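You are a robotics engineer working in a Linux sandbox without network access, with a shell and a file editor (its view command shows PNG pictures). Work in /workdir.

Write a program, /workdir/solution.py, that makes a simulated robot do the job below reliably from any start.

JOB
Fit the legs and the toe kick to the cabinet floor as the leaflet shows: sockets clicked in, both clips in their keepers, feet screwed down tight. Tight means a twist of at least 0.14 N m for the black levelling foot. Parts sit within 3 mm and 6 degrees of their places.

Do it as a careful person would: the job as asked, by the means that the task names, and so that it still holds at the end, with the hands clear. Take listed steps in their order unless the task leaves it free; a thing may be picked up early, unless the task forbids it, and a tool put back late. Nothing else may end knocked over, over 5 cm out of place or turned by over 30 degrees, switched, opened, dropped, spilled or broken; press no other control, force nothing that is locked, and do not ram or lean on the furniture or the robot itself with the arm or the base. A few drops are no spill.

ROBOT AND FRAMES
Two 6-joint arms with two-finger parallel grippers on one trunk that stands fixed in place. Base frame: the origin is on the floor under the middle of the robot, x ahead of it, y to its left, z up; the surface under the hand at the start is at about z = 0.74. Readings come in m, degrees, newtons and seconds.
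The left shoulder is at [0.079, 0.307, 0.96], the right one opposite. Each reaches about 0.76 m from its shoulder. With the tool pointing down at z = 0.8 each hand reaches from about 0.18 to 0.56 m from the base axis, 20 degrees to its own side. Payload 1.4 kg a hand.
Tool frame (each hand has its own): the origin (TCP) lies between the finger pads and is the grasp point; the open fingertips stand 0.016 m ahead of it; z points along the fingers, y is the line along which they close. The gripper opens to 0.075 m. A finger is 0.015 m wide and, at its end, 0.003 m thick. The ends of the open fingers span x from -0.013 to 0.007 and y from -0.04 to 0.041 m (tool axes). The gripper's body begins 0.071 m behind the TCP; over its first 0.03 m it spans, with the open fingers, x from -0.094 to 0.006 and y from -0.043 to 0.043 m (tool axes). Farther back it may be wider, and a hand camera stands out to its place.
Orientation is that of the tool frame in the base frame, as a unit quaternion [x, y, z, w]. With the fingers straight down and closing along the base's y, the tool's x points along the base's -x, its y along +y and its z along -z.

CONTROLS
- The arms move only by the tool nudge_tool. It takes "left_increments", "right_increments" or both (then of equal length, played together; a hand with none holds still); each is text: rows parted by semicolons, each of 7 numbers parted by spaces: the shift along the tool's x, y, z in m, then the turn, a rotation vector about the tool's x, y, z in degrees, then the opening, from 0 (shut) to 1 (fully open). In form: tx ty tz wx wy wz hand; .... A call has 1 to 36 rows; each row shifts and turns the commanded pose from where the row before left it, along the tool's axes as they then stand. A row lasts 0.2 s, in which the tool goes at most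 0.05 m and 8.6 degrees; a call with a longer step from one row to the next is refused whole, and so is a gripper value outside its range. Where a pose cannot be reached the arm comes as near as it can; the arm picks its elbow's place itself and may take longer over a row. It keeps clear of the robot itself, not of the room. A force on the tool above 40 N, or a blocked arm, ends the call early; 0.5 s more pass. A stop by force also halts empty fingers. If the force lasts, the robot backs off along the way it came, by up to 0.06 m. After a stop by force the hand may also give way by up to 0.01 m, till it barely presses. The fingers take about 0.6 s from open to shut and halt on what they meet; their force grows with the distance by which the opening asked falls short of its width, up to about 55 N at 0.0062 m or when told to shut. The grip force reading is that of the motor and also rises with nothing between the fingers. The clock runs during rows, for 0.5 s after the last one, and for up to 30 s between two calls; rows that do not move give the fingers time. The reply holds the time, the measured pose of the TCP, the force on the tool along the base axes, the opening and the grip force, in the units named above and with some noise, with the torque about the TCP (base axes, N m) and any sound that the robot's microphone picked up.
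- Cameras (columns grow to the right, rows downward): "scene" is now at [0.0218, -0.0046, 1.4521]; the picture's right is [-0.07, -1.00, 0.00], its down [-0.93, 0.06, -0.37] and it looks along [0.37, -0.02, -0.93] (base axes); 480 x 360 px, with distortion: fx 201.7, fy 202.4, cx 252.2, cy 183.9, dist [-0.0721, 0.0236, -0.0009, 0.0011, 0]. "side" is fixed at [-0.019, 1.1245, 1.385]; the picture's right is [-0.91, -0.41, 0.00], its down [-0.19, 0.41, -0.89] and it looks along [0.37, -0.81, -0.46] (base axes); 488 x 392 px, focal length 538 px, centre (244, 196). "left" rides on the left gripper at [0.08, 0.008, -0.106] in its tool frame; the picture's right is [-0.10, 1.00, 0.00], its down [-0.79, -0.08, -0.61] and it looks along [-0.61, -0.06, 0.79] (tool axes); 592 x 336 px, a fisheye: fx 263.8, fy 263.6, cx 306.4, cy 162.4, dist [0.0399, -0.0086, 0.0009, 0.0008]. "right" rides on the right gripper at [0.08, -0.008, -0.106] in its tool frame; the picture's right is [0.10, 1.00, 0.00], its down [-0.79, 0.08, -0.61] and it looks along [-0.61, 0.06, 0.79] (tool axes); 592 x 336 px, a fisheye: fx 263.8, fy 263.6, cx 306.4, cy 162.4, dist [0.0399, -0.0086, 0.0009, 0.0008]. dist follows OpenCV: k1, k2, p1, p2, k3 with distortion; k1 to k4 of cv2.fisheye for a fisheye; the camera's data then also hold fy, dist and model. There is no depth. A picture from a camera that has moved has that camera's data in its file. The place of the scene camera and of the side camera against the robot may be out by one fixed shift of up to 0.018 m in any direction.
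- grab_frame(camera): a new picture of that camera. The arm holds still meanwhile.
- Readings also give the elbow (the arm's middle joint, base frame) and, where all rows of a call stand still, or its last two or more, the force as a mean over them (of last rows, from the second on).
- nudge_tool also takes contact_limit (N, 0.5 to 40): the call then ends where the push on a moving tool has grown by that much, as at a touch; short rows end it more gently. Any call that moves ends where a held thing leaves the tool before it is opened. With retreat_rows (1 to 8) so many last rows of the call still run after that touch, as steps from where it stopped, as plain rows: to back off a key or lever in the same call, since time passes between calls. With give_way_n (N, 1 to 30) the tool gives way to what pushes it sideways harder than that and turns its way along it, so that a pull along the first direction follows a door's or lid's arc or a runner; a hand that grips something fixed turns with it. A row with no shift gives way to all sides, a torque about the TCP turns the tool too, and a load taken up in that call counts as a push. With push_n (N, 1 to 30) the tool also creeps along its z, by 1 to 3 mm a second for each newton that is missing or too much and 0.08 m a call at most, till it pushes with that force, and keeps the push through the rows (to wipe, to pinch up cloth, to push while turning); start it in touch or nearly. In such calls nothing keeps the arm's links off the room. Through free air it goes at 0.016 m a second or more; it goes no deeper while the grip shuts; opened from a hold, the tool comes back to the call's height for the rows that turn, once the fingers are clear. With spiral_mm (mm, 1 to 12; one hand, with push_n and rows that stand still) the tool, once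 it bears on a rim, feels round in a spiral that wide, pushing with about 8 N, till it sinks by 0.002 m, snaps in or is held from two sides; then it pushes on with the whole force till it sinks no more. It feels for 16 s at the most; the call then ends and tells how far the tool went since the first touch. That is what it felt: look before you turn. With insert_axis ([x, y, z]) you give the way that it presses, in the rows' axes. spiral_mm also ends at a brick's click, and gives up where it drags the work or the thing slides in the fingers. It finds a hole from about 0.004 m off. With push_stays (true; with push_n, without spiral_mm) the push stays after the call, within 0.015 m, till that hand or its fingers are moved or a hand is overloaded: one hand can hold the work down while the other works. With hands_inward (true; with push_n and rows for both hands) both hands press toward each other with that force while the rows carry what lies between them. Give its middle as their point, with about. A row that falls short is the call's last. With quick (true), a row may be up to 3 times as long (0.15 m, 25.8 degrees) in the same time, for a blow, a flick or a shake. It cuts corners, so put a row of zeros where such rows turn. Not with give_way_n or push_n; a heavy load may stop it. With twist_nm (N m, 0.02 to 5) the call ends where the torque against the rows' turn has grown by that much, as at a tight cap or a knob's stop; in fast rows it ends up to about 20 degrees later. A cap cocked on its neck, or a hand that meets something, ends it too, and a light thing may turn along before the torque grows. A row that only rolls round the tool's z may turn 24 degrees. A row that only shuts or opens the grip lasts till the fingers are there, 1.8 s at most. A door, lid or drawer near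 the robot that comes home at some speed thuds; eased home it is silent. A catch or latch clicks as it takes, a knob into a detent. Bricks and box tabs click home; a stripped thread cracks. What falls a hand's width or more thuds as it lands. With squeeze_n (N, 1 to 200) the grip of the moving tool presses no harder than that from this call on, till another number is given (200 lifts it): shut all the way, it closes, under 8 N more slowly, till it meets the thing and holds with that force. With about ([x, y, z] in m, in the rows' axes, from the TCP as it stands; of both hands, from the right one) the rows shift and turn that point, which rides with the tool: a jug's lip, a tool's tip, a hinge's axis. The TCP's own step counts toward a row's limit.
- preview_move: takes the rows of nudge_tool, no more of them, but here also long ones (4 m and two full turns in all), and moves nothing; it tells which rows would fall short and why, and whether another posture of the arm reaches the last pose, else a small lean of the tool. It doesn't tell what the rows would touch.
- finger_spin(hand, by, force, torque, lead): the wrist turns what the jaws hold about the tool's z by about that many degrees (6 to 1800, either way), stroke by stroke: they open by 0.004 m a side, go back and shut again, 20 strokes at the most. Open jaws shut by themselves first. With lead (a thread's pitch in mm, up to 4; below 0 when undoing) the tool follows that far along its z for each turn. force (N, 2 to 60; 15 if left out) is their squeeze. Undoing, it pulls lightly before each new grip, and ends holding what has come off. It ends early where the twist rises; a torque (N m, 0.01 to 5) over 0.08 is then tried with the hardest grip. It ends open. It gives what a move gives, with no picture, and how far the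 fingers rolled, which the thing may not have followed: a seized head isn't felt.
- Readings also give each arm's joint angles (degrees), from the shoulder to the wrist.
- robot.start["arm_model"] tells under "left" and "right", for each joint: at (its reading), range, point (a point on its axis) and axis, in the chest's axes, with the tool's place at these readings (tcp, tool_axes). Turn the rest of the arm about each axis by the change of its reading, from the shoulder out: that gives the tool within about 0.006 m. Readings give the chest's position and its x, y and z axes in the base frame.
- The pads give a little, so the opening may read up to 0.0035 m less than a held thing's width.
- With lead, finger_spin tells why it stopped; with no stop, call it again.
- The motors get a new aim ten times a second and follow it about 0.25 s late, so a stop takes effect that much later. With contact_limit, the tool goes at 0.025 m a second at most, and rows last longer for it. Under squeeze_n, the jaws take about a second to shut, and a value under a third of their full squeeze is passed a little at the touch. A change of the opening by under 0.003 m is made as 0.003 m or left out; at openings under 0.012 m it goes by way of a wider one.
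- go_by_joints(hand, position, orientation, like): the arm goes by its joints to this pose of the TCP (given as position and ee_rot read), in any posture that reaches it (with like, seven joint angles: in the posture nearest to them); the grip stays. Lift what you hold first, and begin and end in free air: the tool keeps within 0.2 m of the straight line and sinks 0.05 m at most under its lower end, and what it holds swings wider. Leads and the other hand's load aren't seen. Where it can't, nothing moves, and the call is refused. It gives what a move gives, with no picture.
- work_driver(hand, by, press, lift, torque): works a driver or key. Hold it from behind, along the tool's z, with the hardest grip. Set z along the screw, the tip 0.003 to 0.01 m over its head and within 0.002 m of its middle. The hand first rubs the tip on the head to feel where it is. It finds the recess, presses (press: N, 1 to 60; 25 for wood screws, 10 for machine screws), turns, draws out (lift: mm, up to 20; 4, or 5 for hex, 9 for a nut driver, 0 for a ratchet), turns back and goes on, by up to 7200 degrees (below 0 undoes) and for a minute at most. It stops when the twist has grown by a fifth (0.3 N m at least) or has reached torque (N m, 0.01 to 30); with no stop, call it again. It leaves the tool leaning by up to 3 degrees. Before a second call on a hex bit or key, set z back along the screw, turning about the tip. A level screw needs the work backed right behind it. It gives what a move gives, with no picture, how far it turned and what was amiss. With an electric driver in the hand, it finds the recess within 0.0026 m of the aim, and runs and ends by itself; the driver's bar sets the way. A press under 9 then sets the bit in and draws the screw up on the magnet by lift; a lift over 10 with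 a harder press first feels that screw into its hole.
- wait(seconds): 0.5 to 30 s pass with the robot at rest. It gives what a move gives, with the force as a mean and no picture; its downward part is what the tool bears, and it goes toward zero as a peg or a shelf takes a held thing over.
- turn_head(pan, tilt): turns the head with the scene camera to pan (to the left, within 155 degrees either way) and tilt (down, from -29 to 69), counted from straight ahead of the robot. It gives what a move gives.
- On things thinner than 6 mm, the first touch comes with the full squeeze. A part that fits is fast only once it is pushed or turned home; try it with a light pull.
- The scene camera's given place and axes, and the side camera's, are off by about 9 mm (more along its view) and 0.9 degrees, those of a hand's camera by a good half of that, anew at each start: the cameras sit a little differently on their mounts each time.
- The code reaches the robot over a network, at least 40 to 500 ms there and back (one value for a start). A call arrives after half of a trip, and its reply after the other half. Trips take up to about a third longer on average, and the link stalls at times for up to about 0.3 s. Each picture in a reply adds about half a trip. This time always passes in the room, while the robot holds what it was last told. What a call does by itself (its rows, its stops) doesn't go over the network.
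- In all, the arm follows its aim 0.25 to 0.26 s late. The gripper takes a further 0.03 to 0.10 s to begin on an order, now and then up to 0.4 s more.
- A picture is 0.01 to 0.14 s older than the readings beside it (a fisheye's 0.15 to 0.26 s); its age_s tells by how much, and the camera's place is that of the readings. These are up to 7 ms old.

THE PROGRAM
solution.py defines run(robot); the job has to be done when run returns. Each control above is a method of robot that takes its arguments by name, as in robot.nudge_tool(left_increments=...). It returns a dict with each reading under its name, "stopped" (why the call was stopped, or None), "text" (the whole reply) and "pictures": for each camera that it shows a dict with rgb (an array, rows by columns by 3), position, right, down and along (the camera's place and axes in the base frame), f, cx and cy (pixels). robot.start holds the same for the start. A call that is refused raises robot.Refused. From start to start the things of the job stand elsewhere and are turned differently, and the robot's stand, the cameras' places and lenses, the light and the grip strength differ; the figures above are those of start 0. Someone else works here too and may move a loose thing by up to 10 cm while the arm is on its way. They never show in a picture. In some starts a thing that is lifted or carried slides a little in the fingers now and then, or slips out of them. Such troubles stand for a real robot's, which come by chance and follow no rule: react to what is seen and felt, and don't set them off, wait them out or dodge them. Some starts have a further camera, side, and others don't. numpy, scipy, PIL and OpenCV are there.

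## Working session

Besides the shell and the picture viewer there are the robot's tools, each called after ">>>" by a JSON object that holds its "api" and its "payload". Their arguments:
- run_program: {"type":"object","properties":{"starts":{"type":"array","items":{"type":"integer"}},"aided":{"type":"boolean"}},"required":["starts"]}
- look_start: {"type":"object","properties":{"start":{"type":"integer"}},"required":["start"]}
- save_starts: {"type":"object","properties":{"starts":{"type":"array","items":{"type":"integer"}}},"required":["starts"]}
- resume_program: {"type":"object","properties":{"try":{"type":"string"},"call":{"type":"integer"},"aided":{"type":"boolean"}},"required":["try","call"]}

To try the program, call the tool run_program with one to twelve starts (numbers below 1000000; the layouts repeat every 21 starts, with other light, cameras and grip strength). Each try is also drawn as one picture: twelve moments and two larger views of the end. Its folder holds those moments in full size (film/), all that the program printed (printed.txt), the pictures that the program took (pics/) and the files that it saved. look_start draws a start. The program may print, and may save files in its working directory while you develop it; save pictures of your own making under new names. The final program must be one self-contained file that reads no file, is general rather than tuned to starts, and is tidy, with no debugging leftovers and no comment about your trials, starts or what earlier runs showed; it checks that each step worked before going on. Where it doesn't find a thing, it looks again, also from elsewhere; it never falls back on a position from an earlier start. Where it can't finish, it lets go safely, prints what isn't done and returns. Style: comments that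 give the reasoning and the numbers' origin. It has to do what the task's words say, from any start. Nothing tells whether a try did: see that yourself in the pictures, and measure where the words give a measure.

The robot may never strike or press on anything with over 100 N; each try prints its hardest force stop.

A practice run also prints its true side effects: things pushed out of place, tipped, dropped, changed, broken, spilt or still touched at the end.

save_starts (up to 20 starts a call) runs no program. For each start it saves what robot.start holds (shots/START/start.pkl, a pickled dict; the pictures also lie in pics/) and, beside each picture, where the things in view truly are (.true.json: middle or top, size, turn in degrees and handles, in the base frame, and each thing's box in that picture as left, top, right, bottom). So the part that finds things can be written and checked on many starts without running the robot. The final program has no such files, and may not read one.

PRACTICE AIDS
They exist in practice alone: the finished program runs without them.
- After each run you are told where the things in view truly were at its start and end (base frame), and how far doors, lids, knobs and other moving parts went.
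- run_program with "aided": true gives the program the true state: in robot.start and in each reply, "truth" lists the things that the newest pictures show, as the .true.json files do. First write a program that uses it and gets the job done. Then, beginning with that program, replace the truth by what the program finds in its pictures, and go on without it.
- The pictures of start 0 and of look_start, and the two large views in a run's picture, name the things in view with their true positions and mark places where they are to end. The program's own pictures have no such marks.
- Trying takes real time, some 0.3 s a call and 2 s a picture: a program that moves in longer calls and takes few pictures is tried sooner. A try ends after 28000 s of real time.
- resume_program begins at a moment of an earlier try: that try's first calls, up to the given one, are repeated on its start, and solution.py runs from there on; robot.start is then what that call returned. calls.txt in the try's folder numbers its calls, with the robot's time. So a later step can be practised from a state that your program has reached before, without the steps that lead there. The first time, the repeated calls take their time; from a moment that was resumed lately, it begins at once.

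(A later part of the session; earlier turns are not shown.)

View /workdir/tmp/a.png

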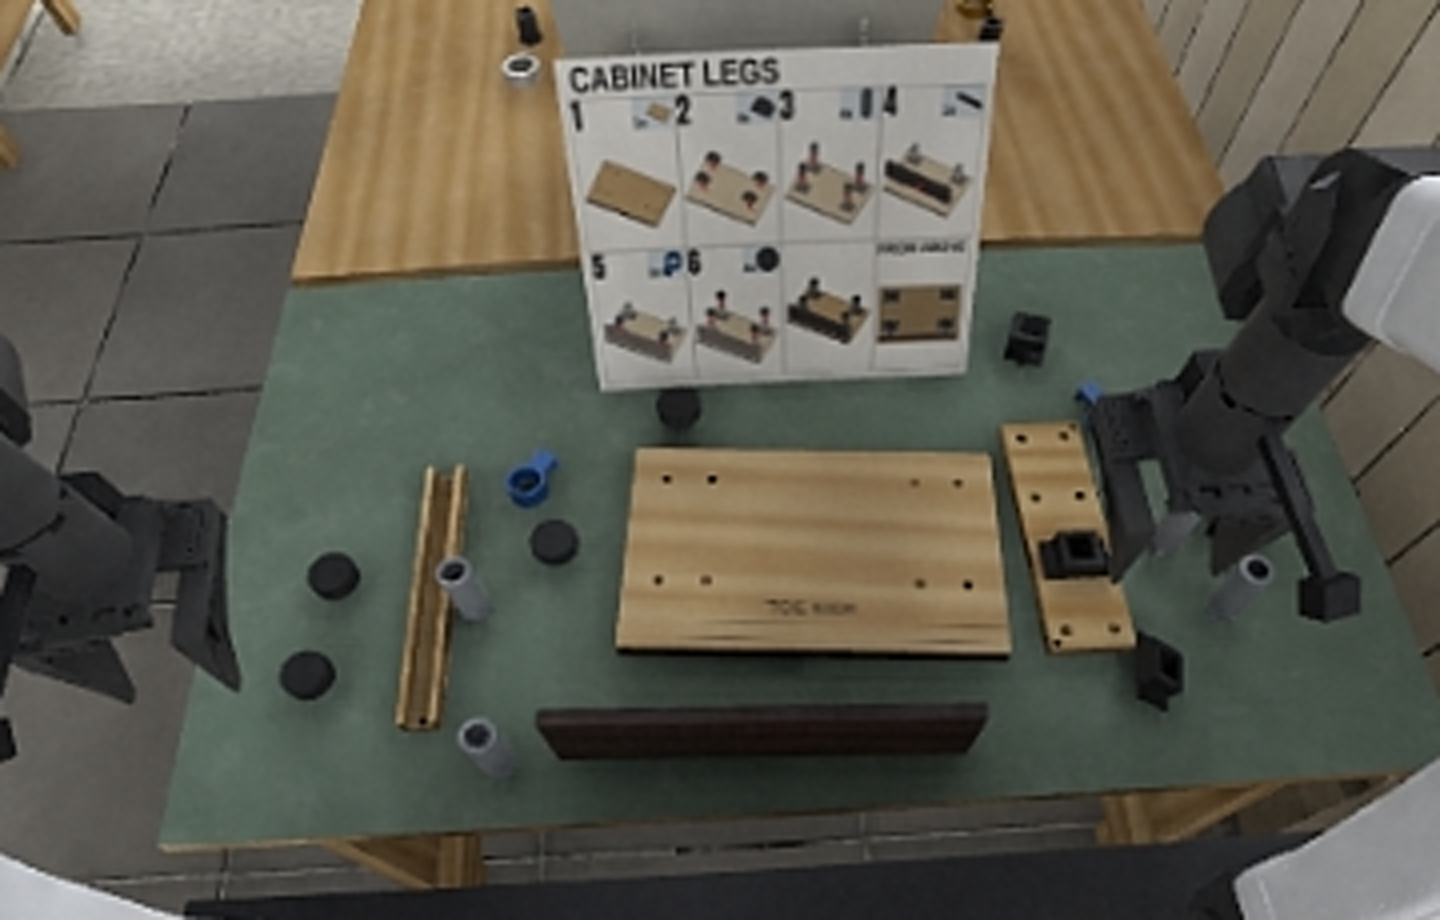

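View /workdir/tmp/b.png

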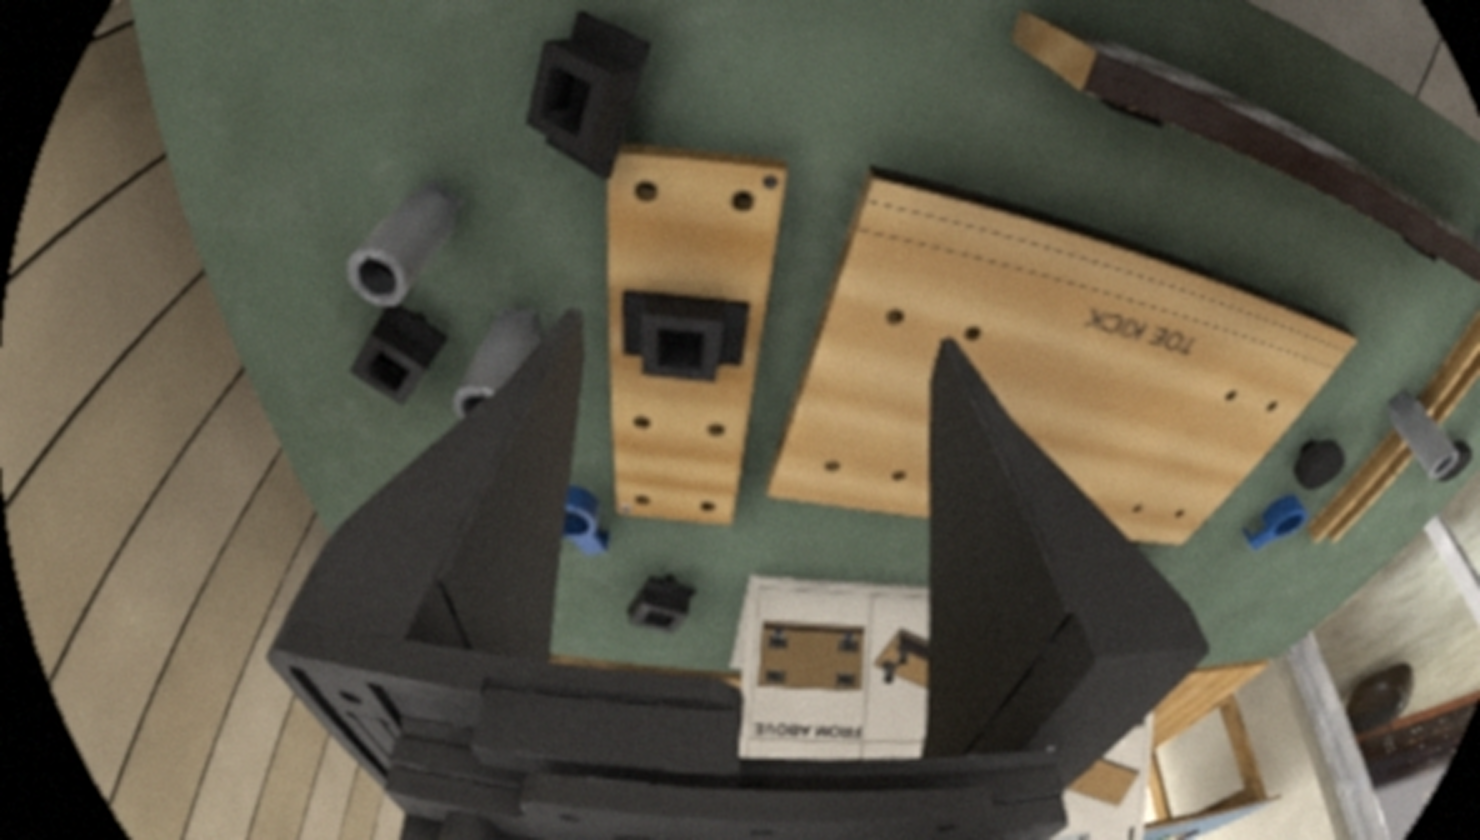

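View /workdir/tmp/d.png

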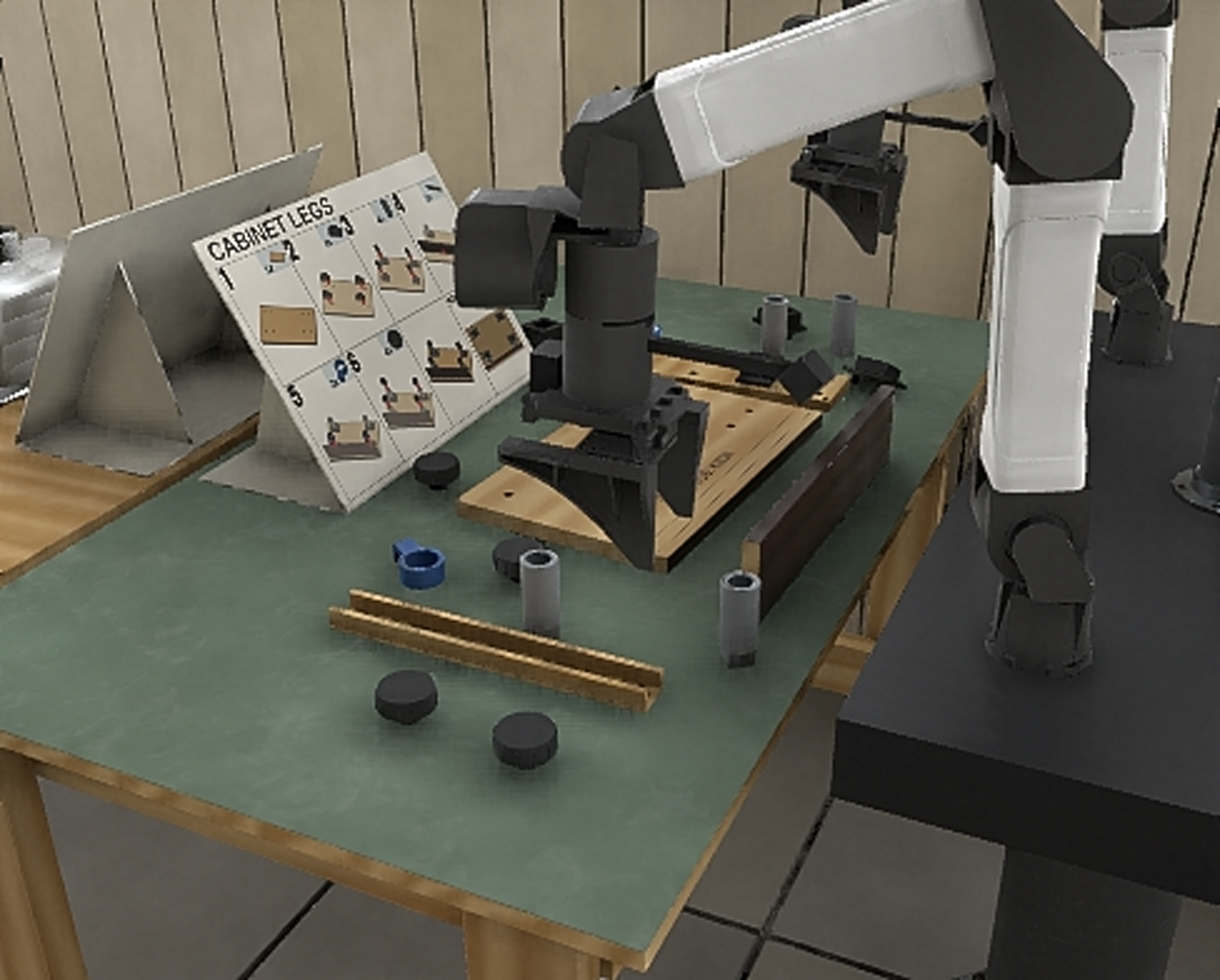

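```bash
cd /workdir; cat > mont.py <<'E'
import cv2,numpy as np,sys
def mont(ims,cols):
    h=max(i.shape[0] for i in ims); w=max(i.shape[1] for i in ims)
    rows=(len(ims)+cols-1)//cols
    M=np.zeros((rows*h,cols*w,3),np.uint8)
    for k,i in enumerate(ims):
        M[k//cols*h:k//cols*h+i.shape[0],k%cols*w:k%cols*w+i.shape[1]]=i
    return M
E
python3 -c "
from mont import *
for g in range(2):
    ims=[]
    for s in range(g*12,g*12+12):
        im=cv2.imread(f'shots/{s}/pics/000_scene.png')[0:240,40:440]
        im=cv2.resize(im,None,fx=1.6,fy=1.6,interpolation=cv2.INTER_CUBIC)
        cv2.putText(im,str(s),(5,25),0,0.9,(0,255,255),2); ims.append(im)
    cv2.imwrite(f'tmp/m{g}.png',mont(ims,3))
"
python3 - <<'E'
import json,glob
for s in range(24):
    T={}
    for f in glob.glob(f'/workdir/shots/{s}/pics/*.true.json'):
        for t in json.load(open(f))['things']:
            T[(t['name'],tuple(t['centre']))]=t
    print('start',s,len(T))
    by={}
    for (n,c),t in sorted(T.items()):
        by.setdefault(n,[]).append('(%.3f %.3f %.3f y%d t%d)'%(*c,t['yaw'],t['tilt']))
    for n in by: print('  ',n.split()[-1],' '.join(by[n]))
E
```

```text
start 0 16
   socket (0.352 -0.387 0.756 y-14 t31) (0.480 -0.335 0.759 y-90 t0) (0.520 -0.519 0.756 y-37 t0) (0.785 -0.345 0.756 y161 t0)
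   foot (0.396 0.426 0.755 y-164 t0) (0.507 0.416 0.755 y15 t0) (0.530 0.190 0.755 y26 t0) (0.698 0.061 0.755 y177 t0)
   clip (0.622 0.221 0.750 y58 t0) (0.680 -0.411 0.750 y116 t0)
   board (0.307 -0.008 0.782 y-93 t0)
   panel (0.513 -0.071 0.749 y-95 t0)
   leg (0.299 0.234 0.779 y-51 t0) (0.421 -0.478 0.779 y-125 t0) (0.465 0.269 0.779 y-39 t0) (0.500 -0.436 0.779 y-87 t0)
start 1 16
   socket (0.343 -0.361 0.756 y103 t0) (0.536 -0.304 0.756 y176 t31) (0.629 -0.110 0.756 y-97 t0) (0.663 -0.225 0.756 y75 t0)
   foot (0.364 0.329 0.755 y173 t0) (0.417 0.456 0.757 y-26 t10) (0.536 0.352 0.755 y-11 t0) (0.639 0.060 0.755 y21 t0)
   clip (0.479 -0.377 0.750 y39 t0) (0.666 0.449 0.750 y136 t0)
   board (0.255 0.093 0.782 y-90 t0)
   panel (0.448 0.055 0.749 y-86 t0)
   leg (0.249 -0.212 0.779 y28 t0) (0.625 0.315 0.779 y93 t0) (0.684 0.356 0.779 y-36 t0) (0.732 -0.266 0.779 y-26 t0)
start 2 16
   socket (0.208 -0.102 0.756 y68 t0) (0.227 -0.268 0.756 y96 t0) (0.321 -0.304 0.756 y-179 t0) (0.584 -0.051 0.756 y-82 t0)
   foot (0.247 0.508 0.757 y-140 t45) (0.334 0.355 0.755 y-46 t0) (0.372 0.467 0.760 y-162 t0) (0.419 0.575 0.755 y-105 t0)
   clip (0.587 0.375 0.750 y59 t0) (0.653 -0.342 0.750 y116 t0)
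   board (0.217 0.145 0.782 y-80 t0)
   panel (0.414 0.094 0.749 y90 t0)
   leg (0.424 -0.320 0.779 y102 t0) (0.472 0.360 0.779 y-69 t0) (0.488 -0.420 0.779 y33 t0) (0.682 0.429 0.779 y-175 t0)
start 3 16
   socket (0.288 -0.215 0.756 y146 t31) (0.510 -0.235 0.759 y-90 t0) (0.590 -0.235 0.759 y-90 t0) (0.716 -0.294 0.756 y66 t0)
   foot (0.269 0.315 0.755 y24 t0) (0.375 0.312 0.755 y-97 t0) (0.437 0.541 0.755 y172 t0) (0.620 0.500 0.755 y180 t0)
   clip (0.502 -0.347 0.750 y95 t0) (0.649 0.358 0.750 y-92 t0)
   board (0.256 0.048 0.782 y82 t0)
   panel (0.460 0.040 0.749 y-90 t0)
   leg (0.382 -0.330 0.779 y-45 t0) (0.525 -0.431 0.779 y146 t0) (0.554 0.307 0.779 y77 t0) (0.638 0.191 0.779 y-94 t0)
start 4 16
   socket (0.274 -0.210 0.756 y54 t0) (0.384 -0.510 0.756 y-84 t0) (0.510 -0.564 0.756 y163 t0) (0.600 -0.388 0.756 y-165 t31)
   foot (0.379 0.216 0.755 y177 t0) (0.388 0.363 0.755 y-83 t0) (0.471 0.208 0.755 y-146 t0) (0.580 0.429 0.755 y70 t0)
   clip (0.506 -0.489 0.750 y-89 t0) (0.622 0.169 0.750 y-58 t0)
   board (0.264 0.043 0.782 y81 t0)
   panel (0.470 -0.078 0.749 y-92 t0)
   leg (0.285 -0.370 0.779 y-99 t0) (0.342 0.158 0.779 y172 t0) (0.415 0.426 0.779 y-68 t0) (0.736 -0.221 0.779 y-172 t0)
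start 5 16
   socket (0.560 -0.235 0.759 y-90 t0) (0.689 -0.145 0.756 y125 t0) (0.712 -0.312 0.756 y-3 t0) (0.793 -0.238 0.756 y17 t0)
   foot (0.338 0.321 0.755 y39 t0) (0.420 0.323 0.755 y-64 t0) (0.565 0.462 0.757 y-22 t45) (0.619 0.535 0.755 y108 t0)
   clip (0.439 -0.329 0.750 y-101 t0) (0.628 0.340 0.750 y174 t0)
   board (0.308 -0.136 0.782 y96 t0)
   panel (0.514 0.037 0.749 y-91 t0)
   leg (0.317 0.207 0.779 y151 t0) (0.348 -0.379 0.779 y-131 t0) (0.517 0.341 0.779 y-138 t0) (0.666 -0.434 0.779 y-156 t0)
start 6 16
   socket (0.299 -0.219 0.756 y86 t0) (0.430 -0.235 0.759 y-90 t0) (0.436 -0.458 0.756 y-7 t0) (0.658 -0.409 0.756 y-94 t0)
   foot (0.344 0.343 0.755 y-129 t0) (0.580 0.532 0.755 y174 t0) (0.648 0.409 0.755 y-46 t0) (0.713 0.291 0.755 y-1 t0)
   clip (0.384 0.530 0.750 y-20 t0) (0.679 -0.271 0.750 y-64 t0)
   board (0.251 0.051 0.782 y-86 t0)
   panel (0.449 0.066 0.749 y-84 t0)
   leg (0.308 0.504 0.779 y-161 t0) (0.495 -0.338 0.779 y83 t0) (0.548 -0.340 0.779 y-89 t0) (0.635 0.217 0.779 y165 t0)
start 7 16
   socket (0.262 -0.369 0.756 y44 t0) (0.350 -0.335 0.759 y-90 t0) (0.413 -0.592 0.756 y-106 t0) (0.590 -0.335 0.759 y-90 t0)
   foot (0.336 0.409 0.755 y138 t0) (0.529 0.271 0.757 y-135 t45) (0.612 0.430 0.755 y105 t0) (0.662 0.231 0.755 y120 t0)
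   clip (0.549 0.169 0.750 y-73 t0) (0.682 -0.356 0.750 y88 t0)
   board (0.283 0.071 0.782 y-94 t0)
   panel (0.466 -0.081 0.749 y-89 t0)
   leg (0.312 -0.528 0.779 y-60 t0) (0.439 0.226 0.779 y-111 t0) (0.511 -0.450 0.779 y-61 t0) (0.522 0.386 0.779 y-20 t0)
start 8 16
   socket (0.235 -0.357 0.756 y-167 t0) (0.344 -0.399 0.756 y-43 t0) (0.380 -0.235 0.759 y-90 t0) (0.493 -0.409 0.756 y3 t0)
   foot (0.293 0.301 0.755 y-144 t0) (0.408 0.413 0.760 y-31 t0) (0.565 0.298 0.755 y109 t0) (0.581 0.148 0.755 y26 t0)
   clip (0.476 0.552 0.750 y-121 t0) (0.653 -0.281 0.750 y-158 t0)
   board (0.207 0.035 0.782 y92 t0)
   panel (0.403 0.046 0.749 y-87 t0)
   leg (0.315 -0.308 0.779 y-42 t0) (0.483 0.287 0.779 y0 t0) (0.583 -0.434 0.779 y-74 t0) (0.653 0.304 0.779 y82 t0)
start 9 16
   socket (0.314 -0.474 0.756 y-92 t0) (0.342 -0.317 0.756 y-136 t31) (0.480 -0.335 0.759 y-90 t0) (0.493 -0.578 0.756 y-17 t0)
   foot (0.318 0.241 0.755 y116 t0) (0.468 0.313 0.760 y44 t0) (0.513 0.448 0.755 y165 t0) (0.726 0.293 0.755 y103 t0)
   clip (0.440 0.215 0.750 y-2 t0) (0.464 -0.461 0.750 y-7 t0)
   board (0.288 -0.013 0.782 y-95 t0)
   panel (0.489 -0.064 0.749 y-93 t0)
   leg (0.296 0.422 0.779 y70 t0) (0.627 0.233 0.779 y75 t0) (0.629 -0.391 0.779 y84 t0) (0.722 -0.457 0.779 y-126 t0)
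start 10 16
   socket (0.288 -0.197 0.756 y-89 t0) (0.480 -0.235 0.759 y-90 t0) (0.605 -0.491 0.756 y31 t0) (0.692 -0.328 0.756 y-88 t0)
   foot (0.418 0.292 0.755 y43 t0) (0.436 0.510 0.755 y25 t0) (0.560 0.371 0.757 y108 t45) (0.713 0.307 0.755 y-102 t0)
   clip (0.523 -0.354 0.750 y-127 t0) (0.627 0.299 0.750 y28 t0)
   board (0.332 0.145 0.782 y-92 t0)
   panel (0.508 0.037 0.749 y-94 t0)
   leg (0.275 0.303 0.779 y-87 t0) (0.333 -0.296 0.779 y0 t0) (0.353 -0.387 0.779 y34 t0) (0.543 0.533 0.779 y93 t0)
start 11 16
   socket (0.217 -0.215 0.756 y-108 t0) (0.300 -0.235 0.759 y-90 t0) (0.370 -0.487 0.756 y-57 t0) (0.629 -0.307 0.756 y-134 t0)
   foot (0.313 0.536 0.755 y-102 t0) (0.408 0.515 0.755 y155 t0) (0.593 0.250 0.755 y-179 t0) (0.621 0.445 0.755 y97 t0)
   clip (0.495 0.297 0.750 y-88 t0) (0.618 -0.453 0.750 y-19 t0)
   board (0.237 0.033 0.782 y95 t0)
   panel (0.418 0.020 0.749 y-91 t0)
   leg (0.266 0.292 0.779 y-11 t0) (0.459 -0.325 0.779 y124 t0) (0.590 -0.110 0.779 y-173 t0) (0.684 0.317 0.779 y95 t0)
start 12 16
   socket (0.243 -0.257 0.756 y-161 t0) (0.416 -0.541 0.756 y-30 t0) (0.571 -0.546 0.756 y0 t0) (0.635 -0.364 0.756 y127 t0)
   foot (0.237 0.225 0.755 y71 t0) (0.309 0.438 0.755 y121 t0) (0.506 0.213 0.755 y32 t0) (0.508 0.420 0.755 y126 t0)
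   clip (0.294 -0.498 0.750 y-109 t0) (0.366 0.201 0.750 y-98 t0)
   board (0.256 -0.012 0.782 y-96 t0)
   panel (0.452 -0.064 0.749 y89 t0)
   leg (0.381 -0.443 0.779 y-179 t0) (0.496 -0.445 0.779 y159 t0) (0.640 0.266 0.779 y106 t0) (0.659 0.190 0.779 y58 t0)
start 13 16
   socket (0.382 -0.353 0.756 y-138 t0) (0.502 -0.345 0.756 y-33 t0) (0.694 -0.119 0.756 y-67 t0) (0.763 -0.252 0.756 y-4 t0)
   foot (0.378 0.281 0.755 y176 t0) (0.407 0.514 0.755 y-73 t0) (0.514 0.490 0.755 y76 t0) (0.679 0.341 0.755 y-70 t0)
   clip (0.532 0.324 0.750 y-22 t0) (0.569 -0.458 0.750 y-22 t0)
   board (0.308 0.133 0.782 y-94 t0)
   panel (0.519 0.038 0.749 y-92 t0)
   leg (0.302 -0.113 0.779 y120 t0) (0.455 0.277 0.779 y101 t0) (0.478 -0.425 0.779 y-69 t0) (0.701 0.109 0.779 y-44 t0)
start 14 16
   socket (0.406 -0.330 0.756 y-36 t0) (0.556 -0.393 0.756 y94 t0) (0.595 -0.258 0.758 y94 t3) (0.781 -0.167 0.756 y-1 t0)
   foot (0.387 0.352 0.755 y163 t0) (0.406 0.578 0.755 y65 t0) (0.532 0.367 0.755 y-141 t0) (0.557 0.572 0.755 y68 t0)
   clip (0.697 -0.261 0.750 y129 t0) (0.804 0.373 0.750 y98 t0)
   board (0.319 0.113 0.782 y-84 t0)
   panel (0.525 0.102 0.749 y85 t0)
   leg (0.312 -0.148 0.779 y110 t0) (0.490 -0.349 0.779 y51 t0) (0.599 0.424 0.779 y-3 t0) (0.626 0.346 0.779 y-67 t0)
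start 15 16
   socket (0.277 -0.344 0.756 y-84 t0) (0.437 -0.349 0.756 y36 t0) (0.641 -0.024 0.756 y77 t0) (0.659 -0.354 0.756 y-126 t0)
   foot (0.344 0.514 0.755 y-122 t0) (0.419 0.295 0.755 y76 t0) (0.642 0.205 0.755 y100 t0) (0.678 0.304 0.755 y118 t0)
   clip (0.449 0.527 0.750 y-50 t0) (0.569 -0.350 0.750 y166 t0)
   board (0.269 0.045 0.782 y-98 t0)
   panel (0.458 0.022 0.749 y-94 t0)
   leg (0.258 0.303 0.779 y81 t0) (0.262 -0.215 0.779 y78 t0) (0.528 0.327 0.779 y-11 t0) (0.630 -0.233 0.779 y66 t0)
start 16 16
   socket (0.263 -0.242 0.756 y-74 t0) (0.342 -0.395 0.756 y-178 t31) (0.559 -0.526 0.756 y69 t0) (0.739 -0.431 0.756 y51 t0)
   foot (0.357 0.256 0.755 y10 t0) (0.454 0.456 0.755 y-144 t0) (0.564 0.228 0.755 y79 t0) (0.655 0.373 0.755 y-60 t0)
   clip (0.442 -0.477 0.750 y-47 t0) (0.651 0.279 0.750 y-124 t0)
   board (0.275 0.079 0.782 y-84 t0)
   panel (0.462 -0.073 0.749 y-85 t0)
   leg (0.265 -0.397 0.779 y-120 t0) (0.306 0.393 0.779 y-170 t0) (0.341 -0.466 0.779 y-137 t0) (0.366 0.399 0.779 y158 t0)
start 17 16
   socket (0.218 -0.211 0.756 y46 t0) (0.325 -0.396 0.756 y66 t0) (0.549 -0.260 0.756 y57 t31) (0.573 -0.064 0.756 y-94 t0)
   foot (0.321 0.572 0.755 y126 t0) (0.399 0.352 0.755 y126 t0) (0.602 0.408 0.755 y64 t0) (0.681 0.360 0.755 y-6 t0)
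   clip (0.501 0.351 0.750 y89 t0) (0.672 -0.252 0.750 y-11 t0)
   board (0.244 0.056 0.782 y93 t0)
   panel (0.410 0.090 0.749 y-90 t0)
   leg (0.236 0.587 0.779 y38 t0) (0.414 -0.376 0.779 y52 t0) (0.502 -0.370 0.779 y119 t0) (0.572 0.215 0.779 y-115 t0)
start 18 16
   socket (0.211 -0.245 0.756 y-21 t0) (0.259 -0.419 0.756 y-39 t0) (0.534 -0.448 0.756 y-52 t0) (0.592 -0.073 0.756 y-82 t0)
   foot (0.225 0.505 0.755 y146 t0) (0.269 0.299 0.755 y-104 t0) (0.562 0.518 0.755 y-169 t0) (0.629 0.288 0.755 y-67 t0)
   clip (0.456 0.356 0.750 y139 t0) (0.709 -0.275 0.750 y-18 t0)
   board (0.188 0.118 0.782 y-88 t0)
   panel (0.410 0.040 0.749 y-90 t0)
   leg (0.196 0.421 0.779 y-167 t0) (0.240 -0.173 0.779 y-56 t0) (0.365 -0.298 0.779 y169 t0) (0.674 0.411 0.779 y-47 t0)
start 19 16
   socket (0.209 -0.204 0.756 y-45 t0) (0.253 -0.406 0.756 y101 t0) (0.497 -0.411 0.756 y141 t31) (0.624 -0.374 0.756 y52 t0)
   foot (0.193 0.315 0.755 y105 t0) (0.386 0.410 0.755 y-64 t0) (0.516 0.222 0.755 y-78 t0) (0.606 0.389 0.755 y-119 t0)
   clip (0.518 -0.528 0.750 y68 t0) (0.578 0.042 0.750 y-10 t0)
   board (0.230 0.058 0.782 y-91 t0)
   panel (0.414 -0.046 0.749 y-90 t0)
   leg (0.300 -0.491 0.779 y-155 t0) (0.408 -0.430 0.779 y-70 t0) (0.442 0.240 0.779 y-31 t0) (0.655 0.257 0.779 y145 t0)
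start 20 16
   socket (0.254 -0.442 0.756 y-70 t0) (0.374 -0.209 0.758 y96 t3) (0.521 -0.475 0.756 y30 t0) (0.594 -0.373 0.756 y-48 t0)
   foot (0.271 0.308 0.755 y103 t0) (0.348 0.443 0.755 y112 t0) (0.475 0.441 0.755 y-5 t0) (0.615 0.441 0.755 y114 t0)
   clip (0.278 -0.354 0.750 y-67 t0) (0.437 0.237 0.750 y117 t0)
   board (0.302 0.067 0.782 y-88 t0)
   panel (0.541 -0.022 0.749 y92 t0)
   leg (0.283 -0.195 0.779 y-81 t0) (0.380 0.072 0.779 y17 t0) (0.464 -0.384 0.779 y-31 t0) (0.608 0.300 0.779 y86 t0)
start 21 16
   socket (0.352 -0.387 0.756 y-14 t31) (0.480 -0.335 0.759 y-90 t0) (0.520 -0.519 0.756 y-37 t0) (0.785 -0.345 0.756 y161 t0)
   foot (0.396 0.426 0.755 y-164 t0) (0.507 0.416 0.755 y15 t0) (0.530 0.190 0.755 y26 t0) (0.698 0.061 0.755 y177 t0)
   clip (0.622 0.221 0.750 y58 t0) (0.680 -0.411 0.750 y116 t0)
   board (0.307 -0.008 0.782 y-93 t0)
   panel (0.513 -0.071 0.749 y-95 t0)
   leg (0.299 0.234 0.779 y-51 t0) (0.421 -0.478 0.779 y-125 t0) (0.465 0.269 0.779 y-39 t0) (0.500 -0.436 0.779 y-87 t0)
start 22 16
   socket (0.343 -0.361 0.756 y103 t0) (0.536 -0.304 0.756 y176 t31) (0.629 -0.110 0.756 y-97 t0) (0.663 -0.225 0.756 y75 t0)
   foot (0.364 0.329 0.755 y173 t0) (0.417 0.456 0.757 y-26 t10) (0.536 0.352 0.755 y-11 t0) (0.639 0.060 0.755 y21 t0)
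   clip (0.479 -0.377 0.750 y39 t0) (0.666 0.449 0.750 y136 t0)
   board (0.255 0.093 0.782 y-90 t0)
   panel (0.448 0.055 0.749 y-86 t0)
   leg (0.249 -0.212 0.779 y28 t0) (0.625 0.315 0.779 y93 t0) (0.684 0.356 0.779 y-36 t0) (0.732 -0.266 0.779 y-26 t0)
start 23 16
   socket (0.208 -0.102 0.756 y68 t0) (0.227 -0.268 0.756 y96 t0) (0.321 -0.304 0.756 y-179 t0) (0.584 -0.051 0.756 y-82 t0)
   foot (0.247 0.508 0.757 y-140 t45) (0.334 0.355 0.755 y-46 t0) (0.372 0.467 0.760 y-162 t0) (0.419 0.575 0.755 y-105 t0)
   clip (0.587 0.375 0.750 y59 t0) (0.653 -0.342 0.750 y116 t0)
   board (0.217 0.145 0.782 y-80 t0)
   panel (0.414 0.094 0.749 y90 t0)
   leg (0.424 -0.320 0.779 y102 t0) (0.472 0.360 0.779 y-69 t0) (0.488 -0.420 0.779 y33 t0) (0.682 0.429 0.779 y-175 t0)
```

View /workdir/tmp/m0.png

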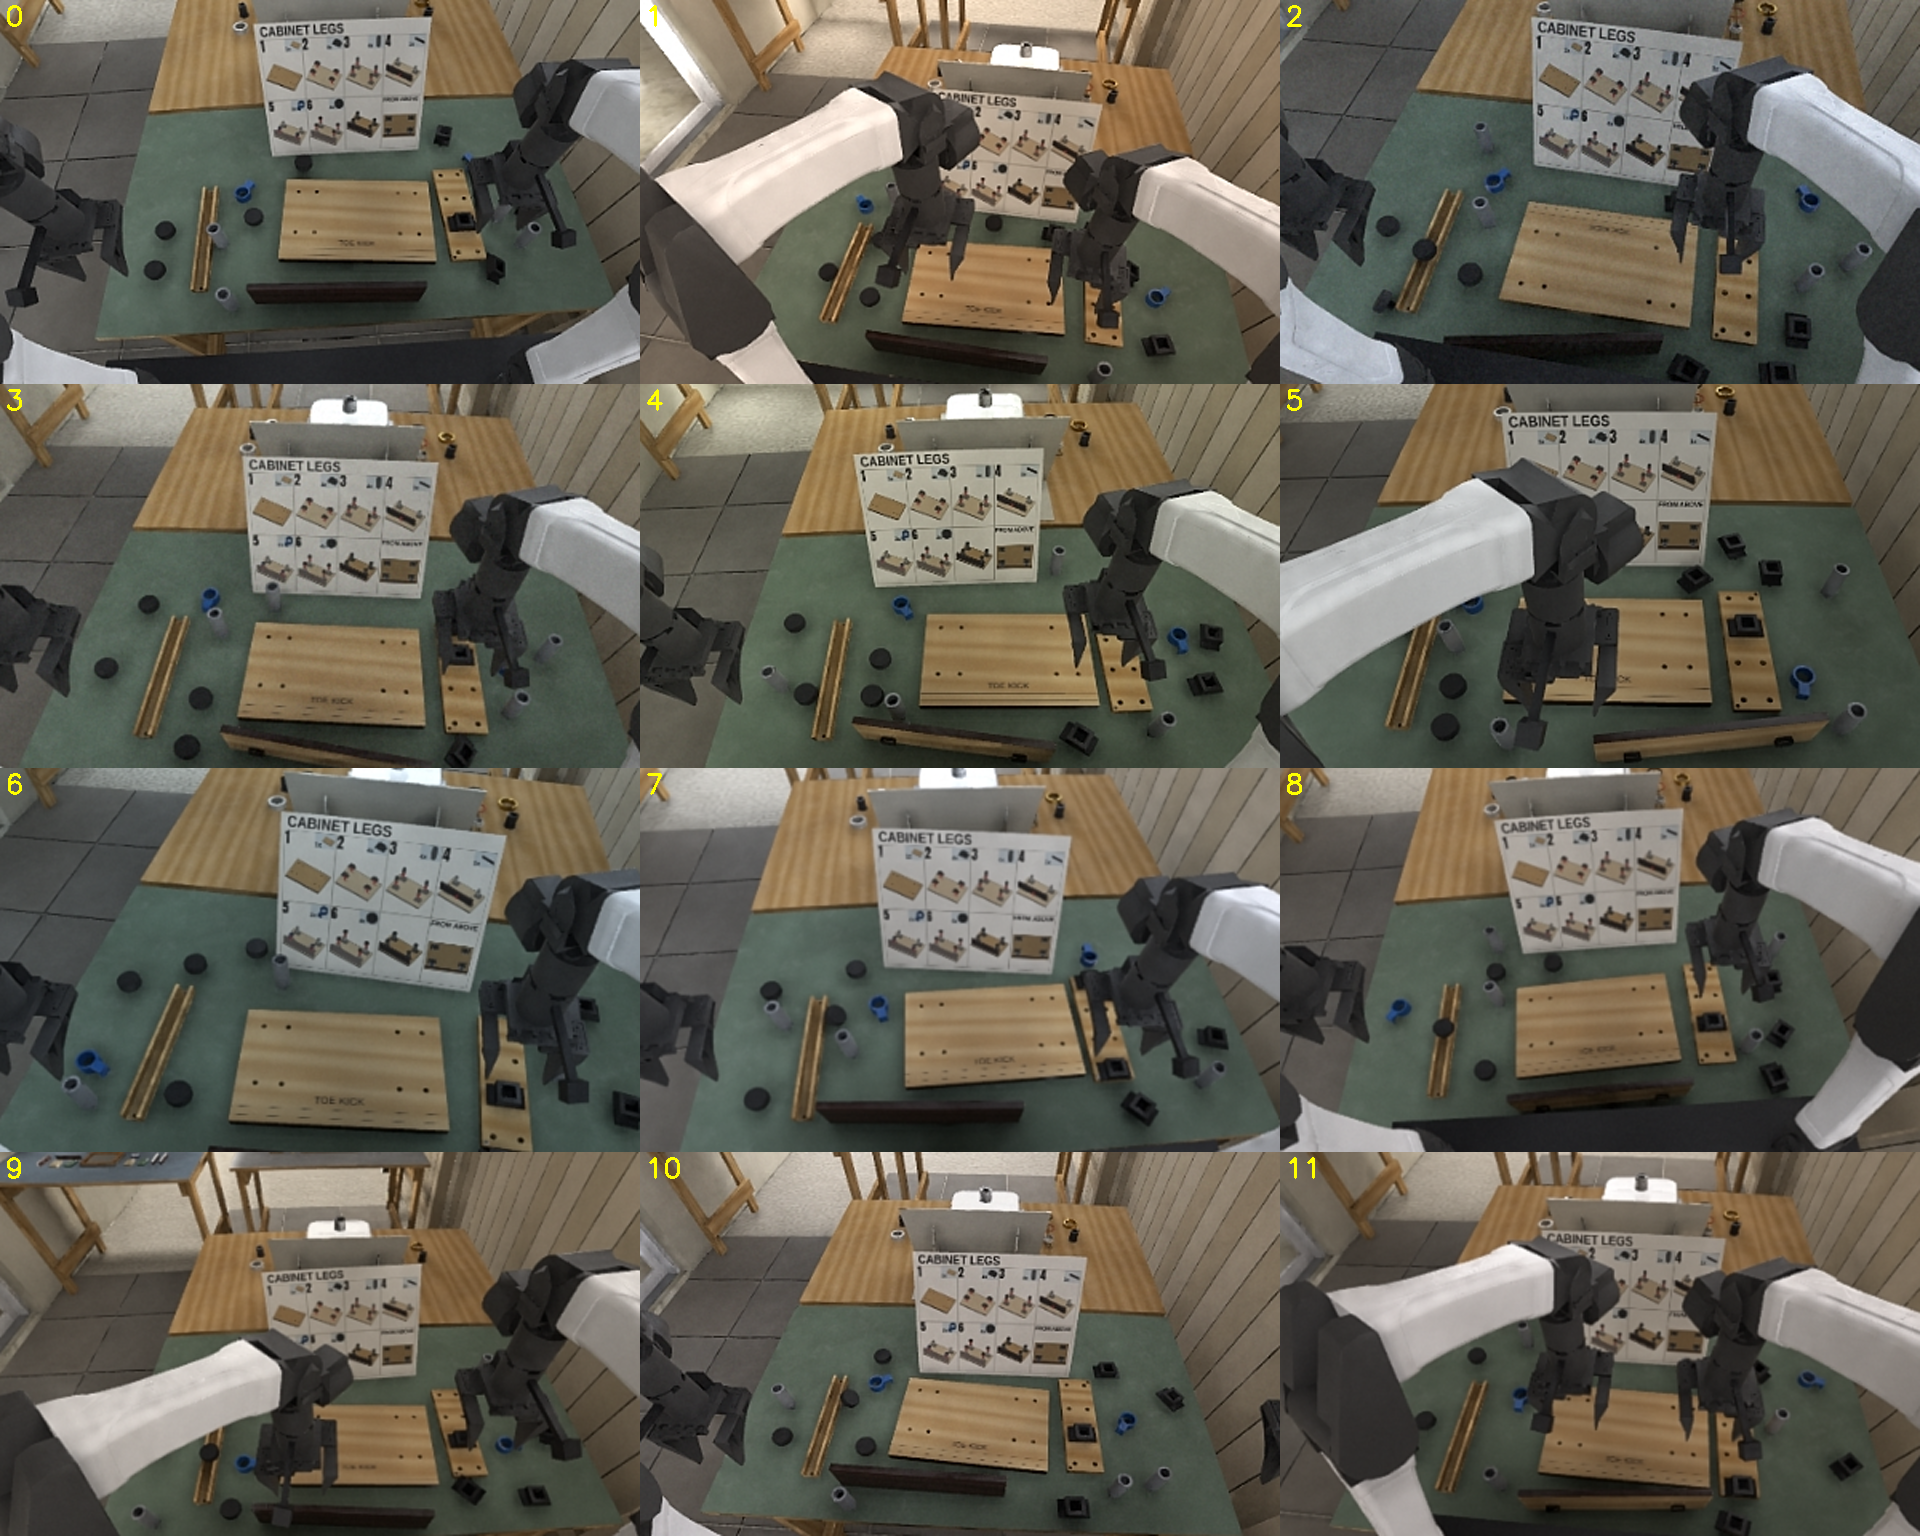

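View /workdir/tmp/m1.png

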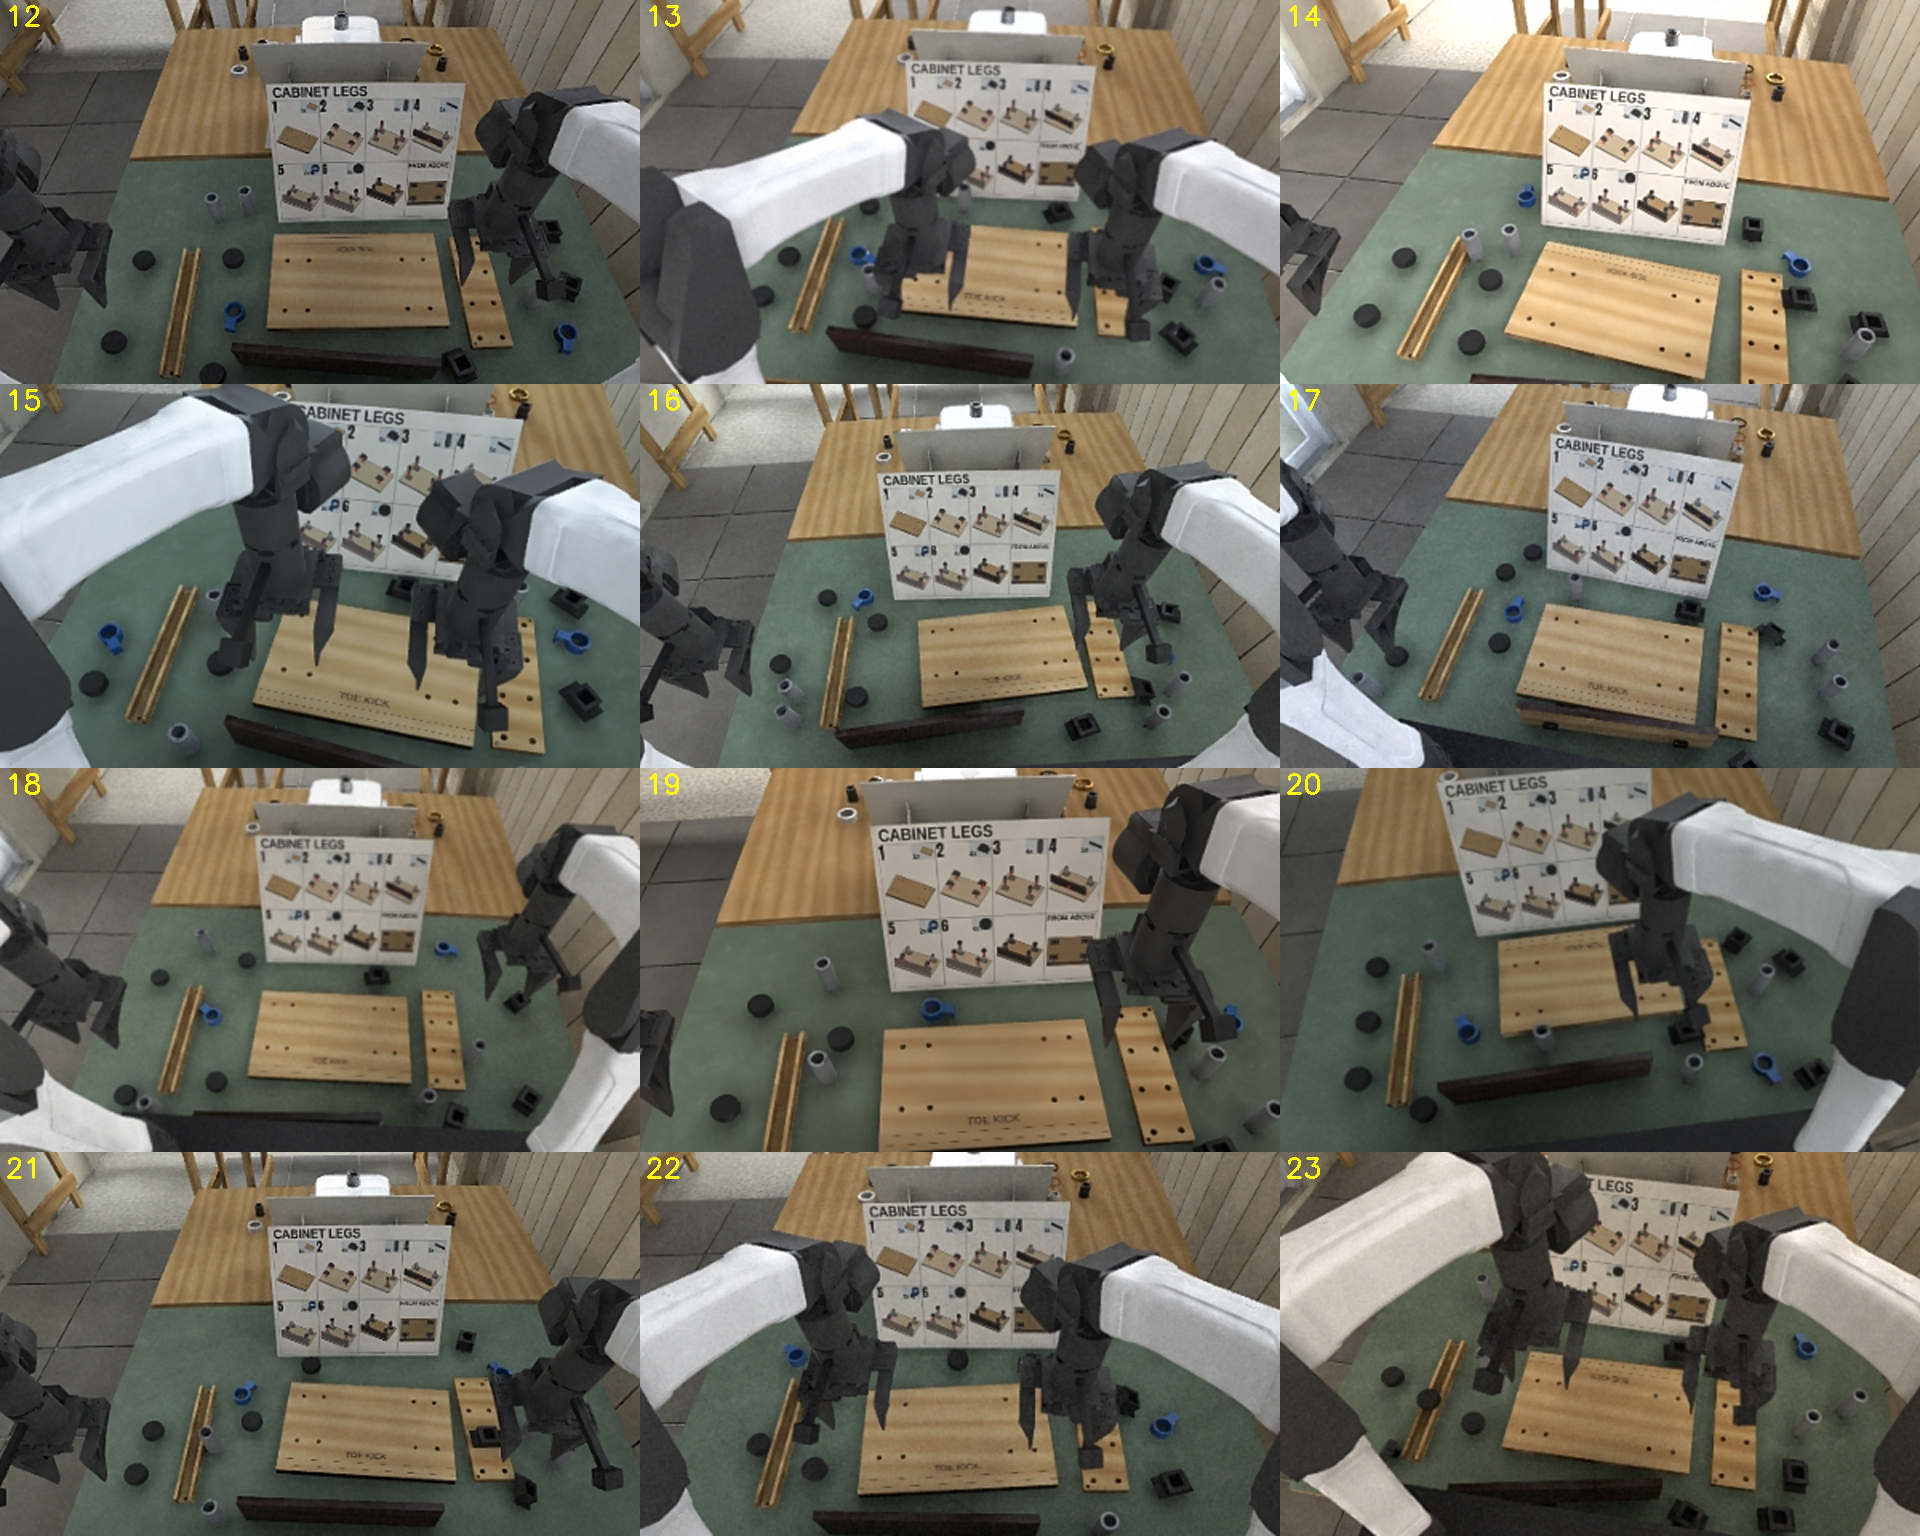

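```bash
cd /workdir; cat > solution.py <<'E'
import numpy as np, os, sys, time, pickle
from scipy.spatial.transform import Rotation as Rot
def pose(r,h): return np.array(r[h+'_position']), Rot.from_quat(r[h+'_ee_rot']).as_matrix()
def rows(p0,R0,p1,R1,g,step=0.04,ang=8):
    rv=Rot.from_matrix(R0.T@R1).as_rotvec()
    n=max(1,int(np.ceil(max(np.linalg.norm(p1-p0)/step,np.degrees(np.linalg.norm(rv))/ang))))
    out=[];R=R0
    for i in range(n):
        d=R.T@((p1-p0)/n)
        out.append(' '.join('%.5f'%v for v in [*d,*np.degrees(rv/n),g]))
        R=R@Rot.from_rotvec(rv/n).as_matrix()
    return ';'.join(out)
DOWN=np.diag([-1.,1,-1])
def ori(yaw,pitch=0): return Rot.from_euler('z',yaw,degrees=True).as_matrix()@Rot.from_euler('y',-pitch,degrees=True).as_matrix()@DOWN
def run(robot):
    print(os.getcwd(), sys.version, [m for m in dir(robot) if not m.startswith('_')])
    r=robot.start
    print(r.keys())
    if 'truth' in r: print(r['truth'])
    cmd={h:pose(r,h) for h in ('left','right')}
    def go(h,p,R,g=1,**k):
        t=time.time()
        r=robot.nudge_tool(**{h+'_increments':rows(*cmd[h],np.array(p),R,g)},**k)
        cmd[h]=(np.array(p),R)
        q,Q=pose(r,h)
        print('go',h,p,'err',np.round((q-p)*1000,1),np.round(Rot.from_matrix(Q@R.T).as_rotvec(degrees=True),2),list(r['pictures']),r['stopped'],'t',r['t'],'real',round(time.time()-t,1))
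        return r
    r=go('right',[0.5,-0.1,0.95],ori(20,20))
    print(r['text'])
    r=robot.grab_frame(camera='right'); print(r.keys(), r['text'])
    r=go('right',[0.62,-0.15,0.92],ori(0,15))
    r=robot.grab_frame(camera='right')
    r=go('right',[0.66,-0.13,0.95],ori(0,15))
    r=robot.grab_frame(camera='right')
    r=go('right',[0.66,-0.02,0.95],ori(0,15))
    r=robot.grab_frame(camera='right')
    print(robot.preview_move(right_increments='0 0 0.1 0 0 0 1; -0.3 0 0 0 0 0 1')['text'])
    r=go('right',[0.4,-0.3,0.95],ori(0,0))
    r=robot.turn_head(pan=0,tilt=50); print(r['text'])
    r=robot.grab_frame(camera='scene')
    r=robot.wait(seconds=0.5); print(r['text'])
E
```

```text
(no output)
```

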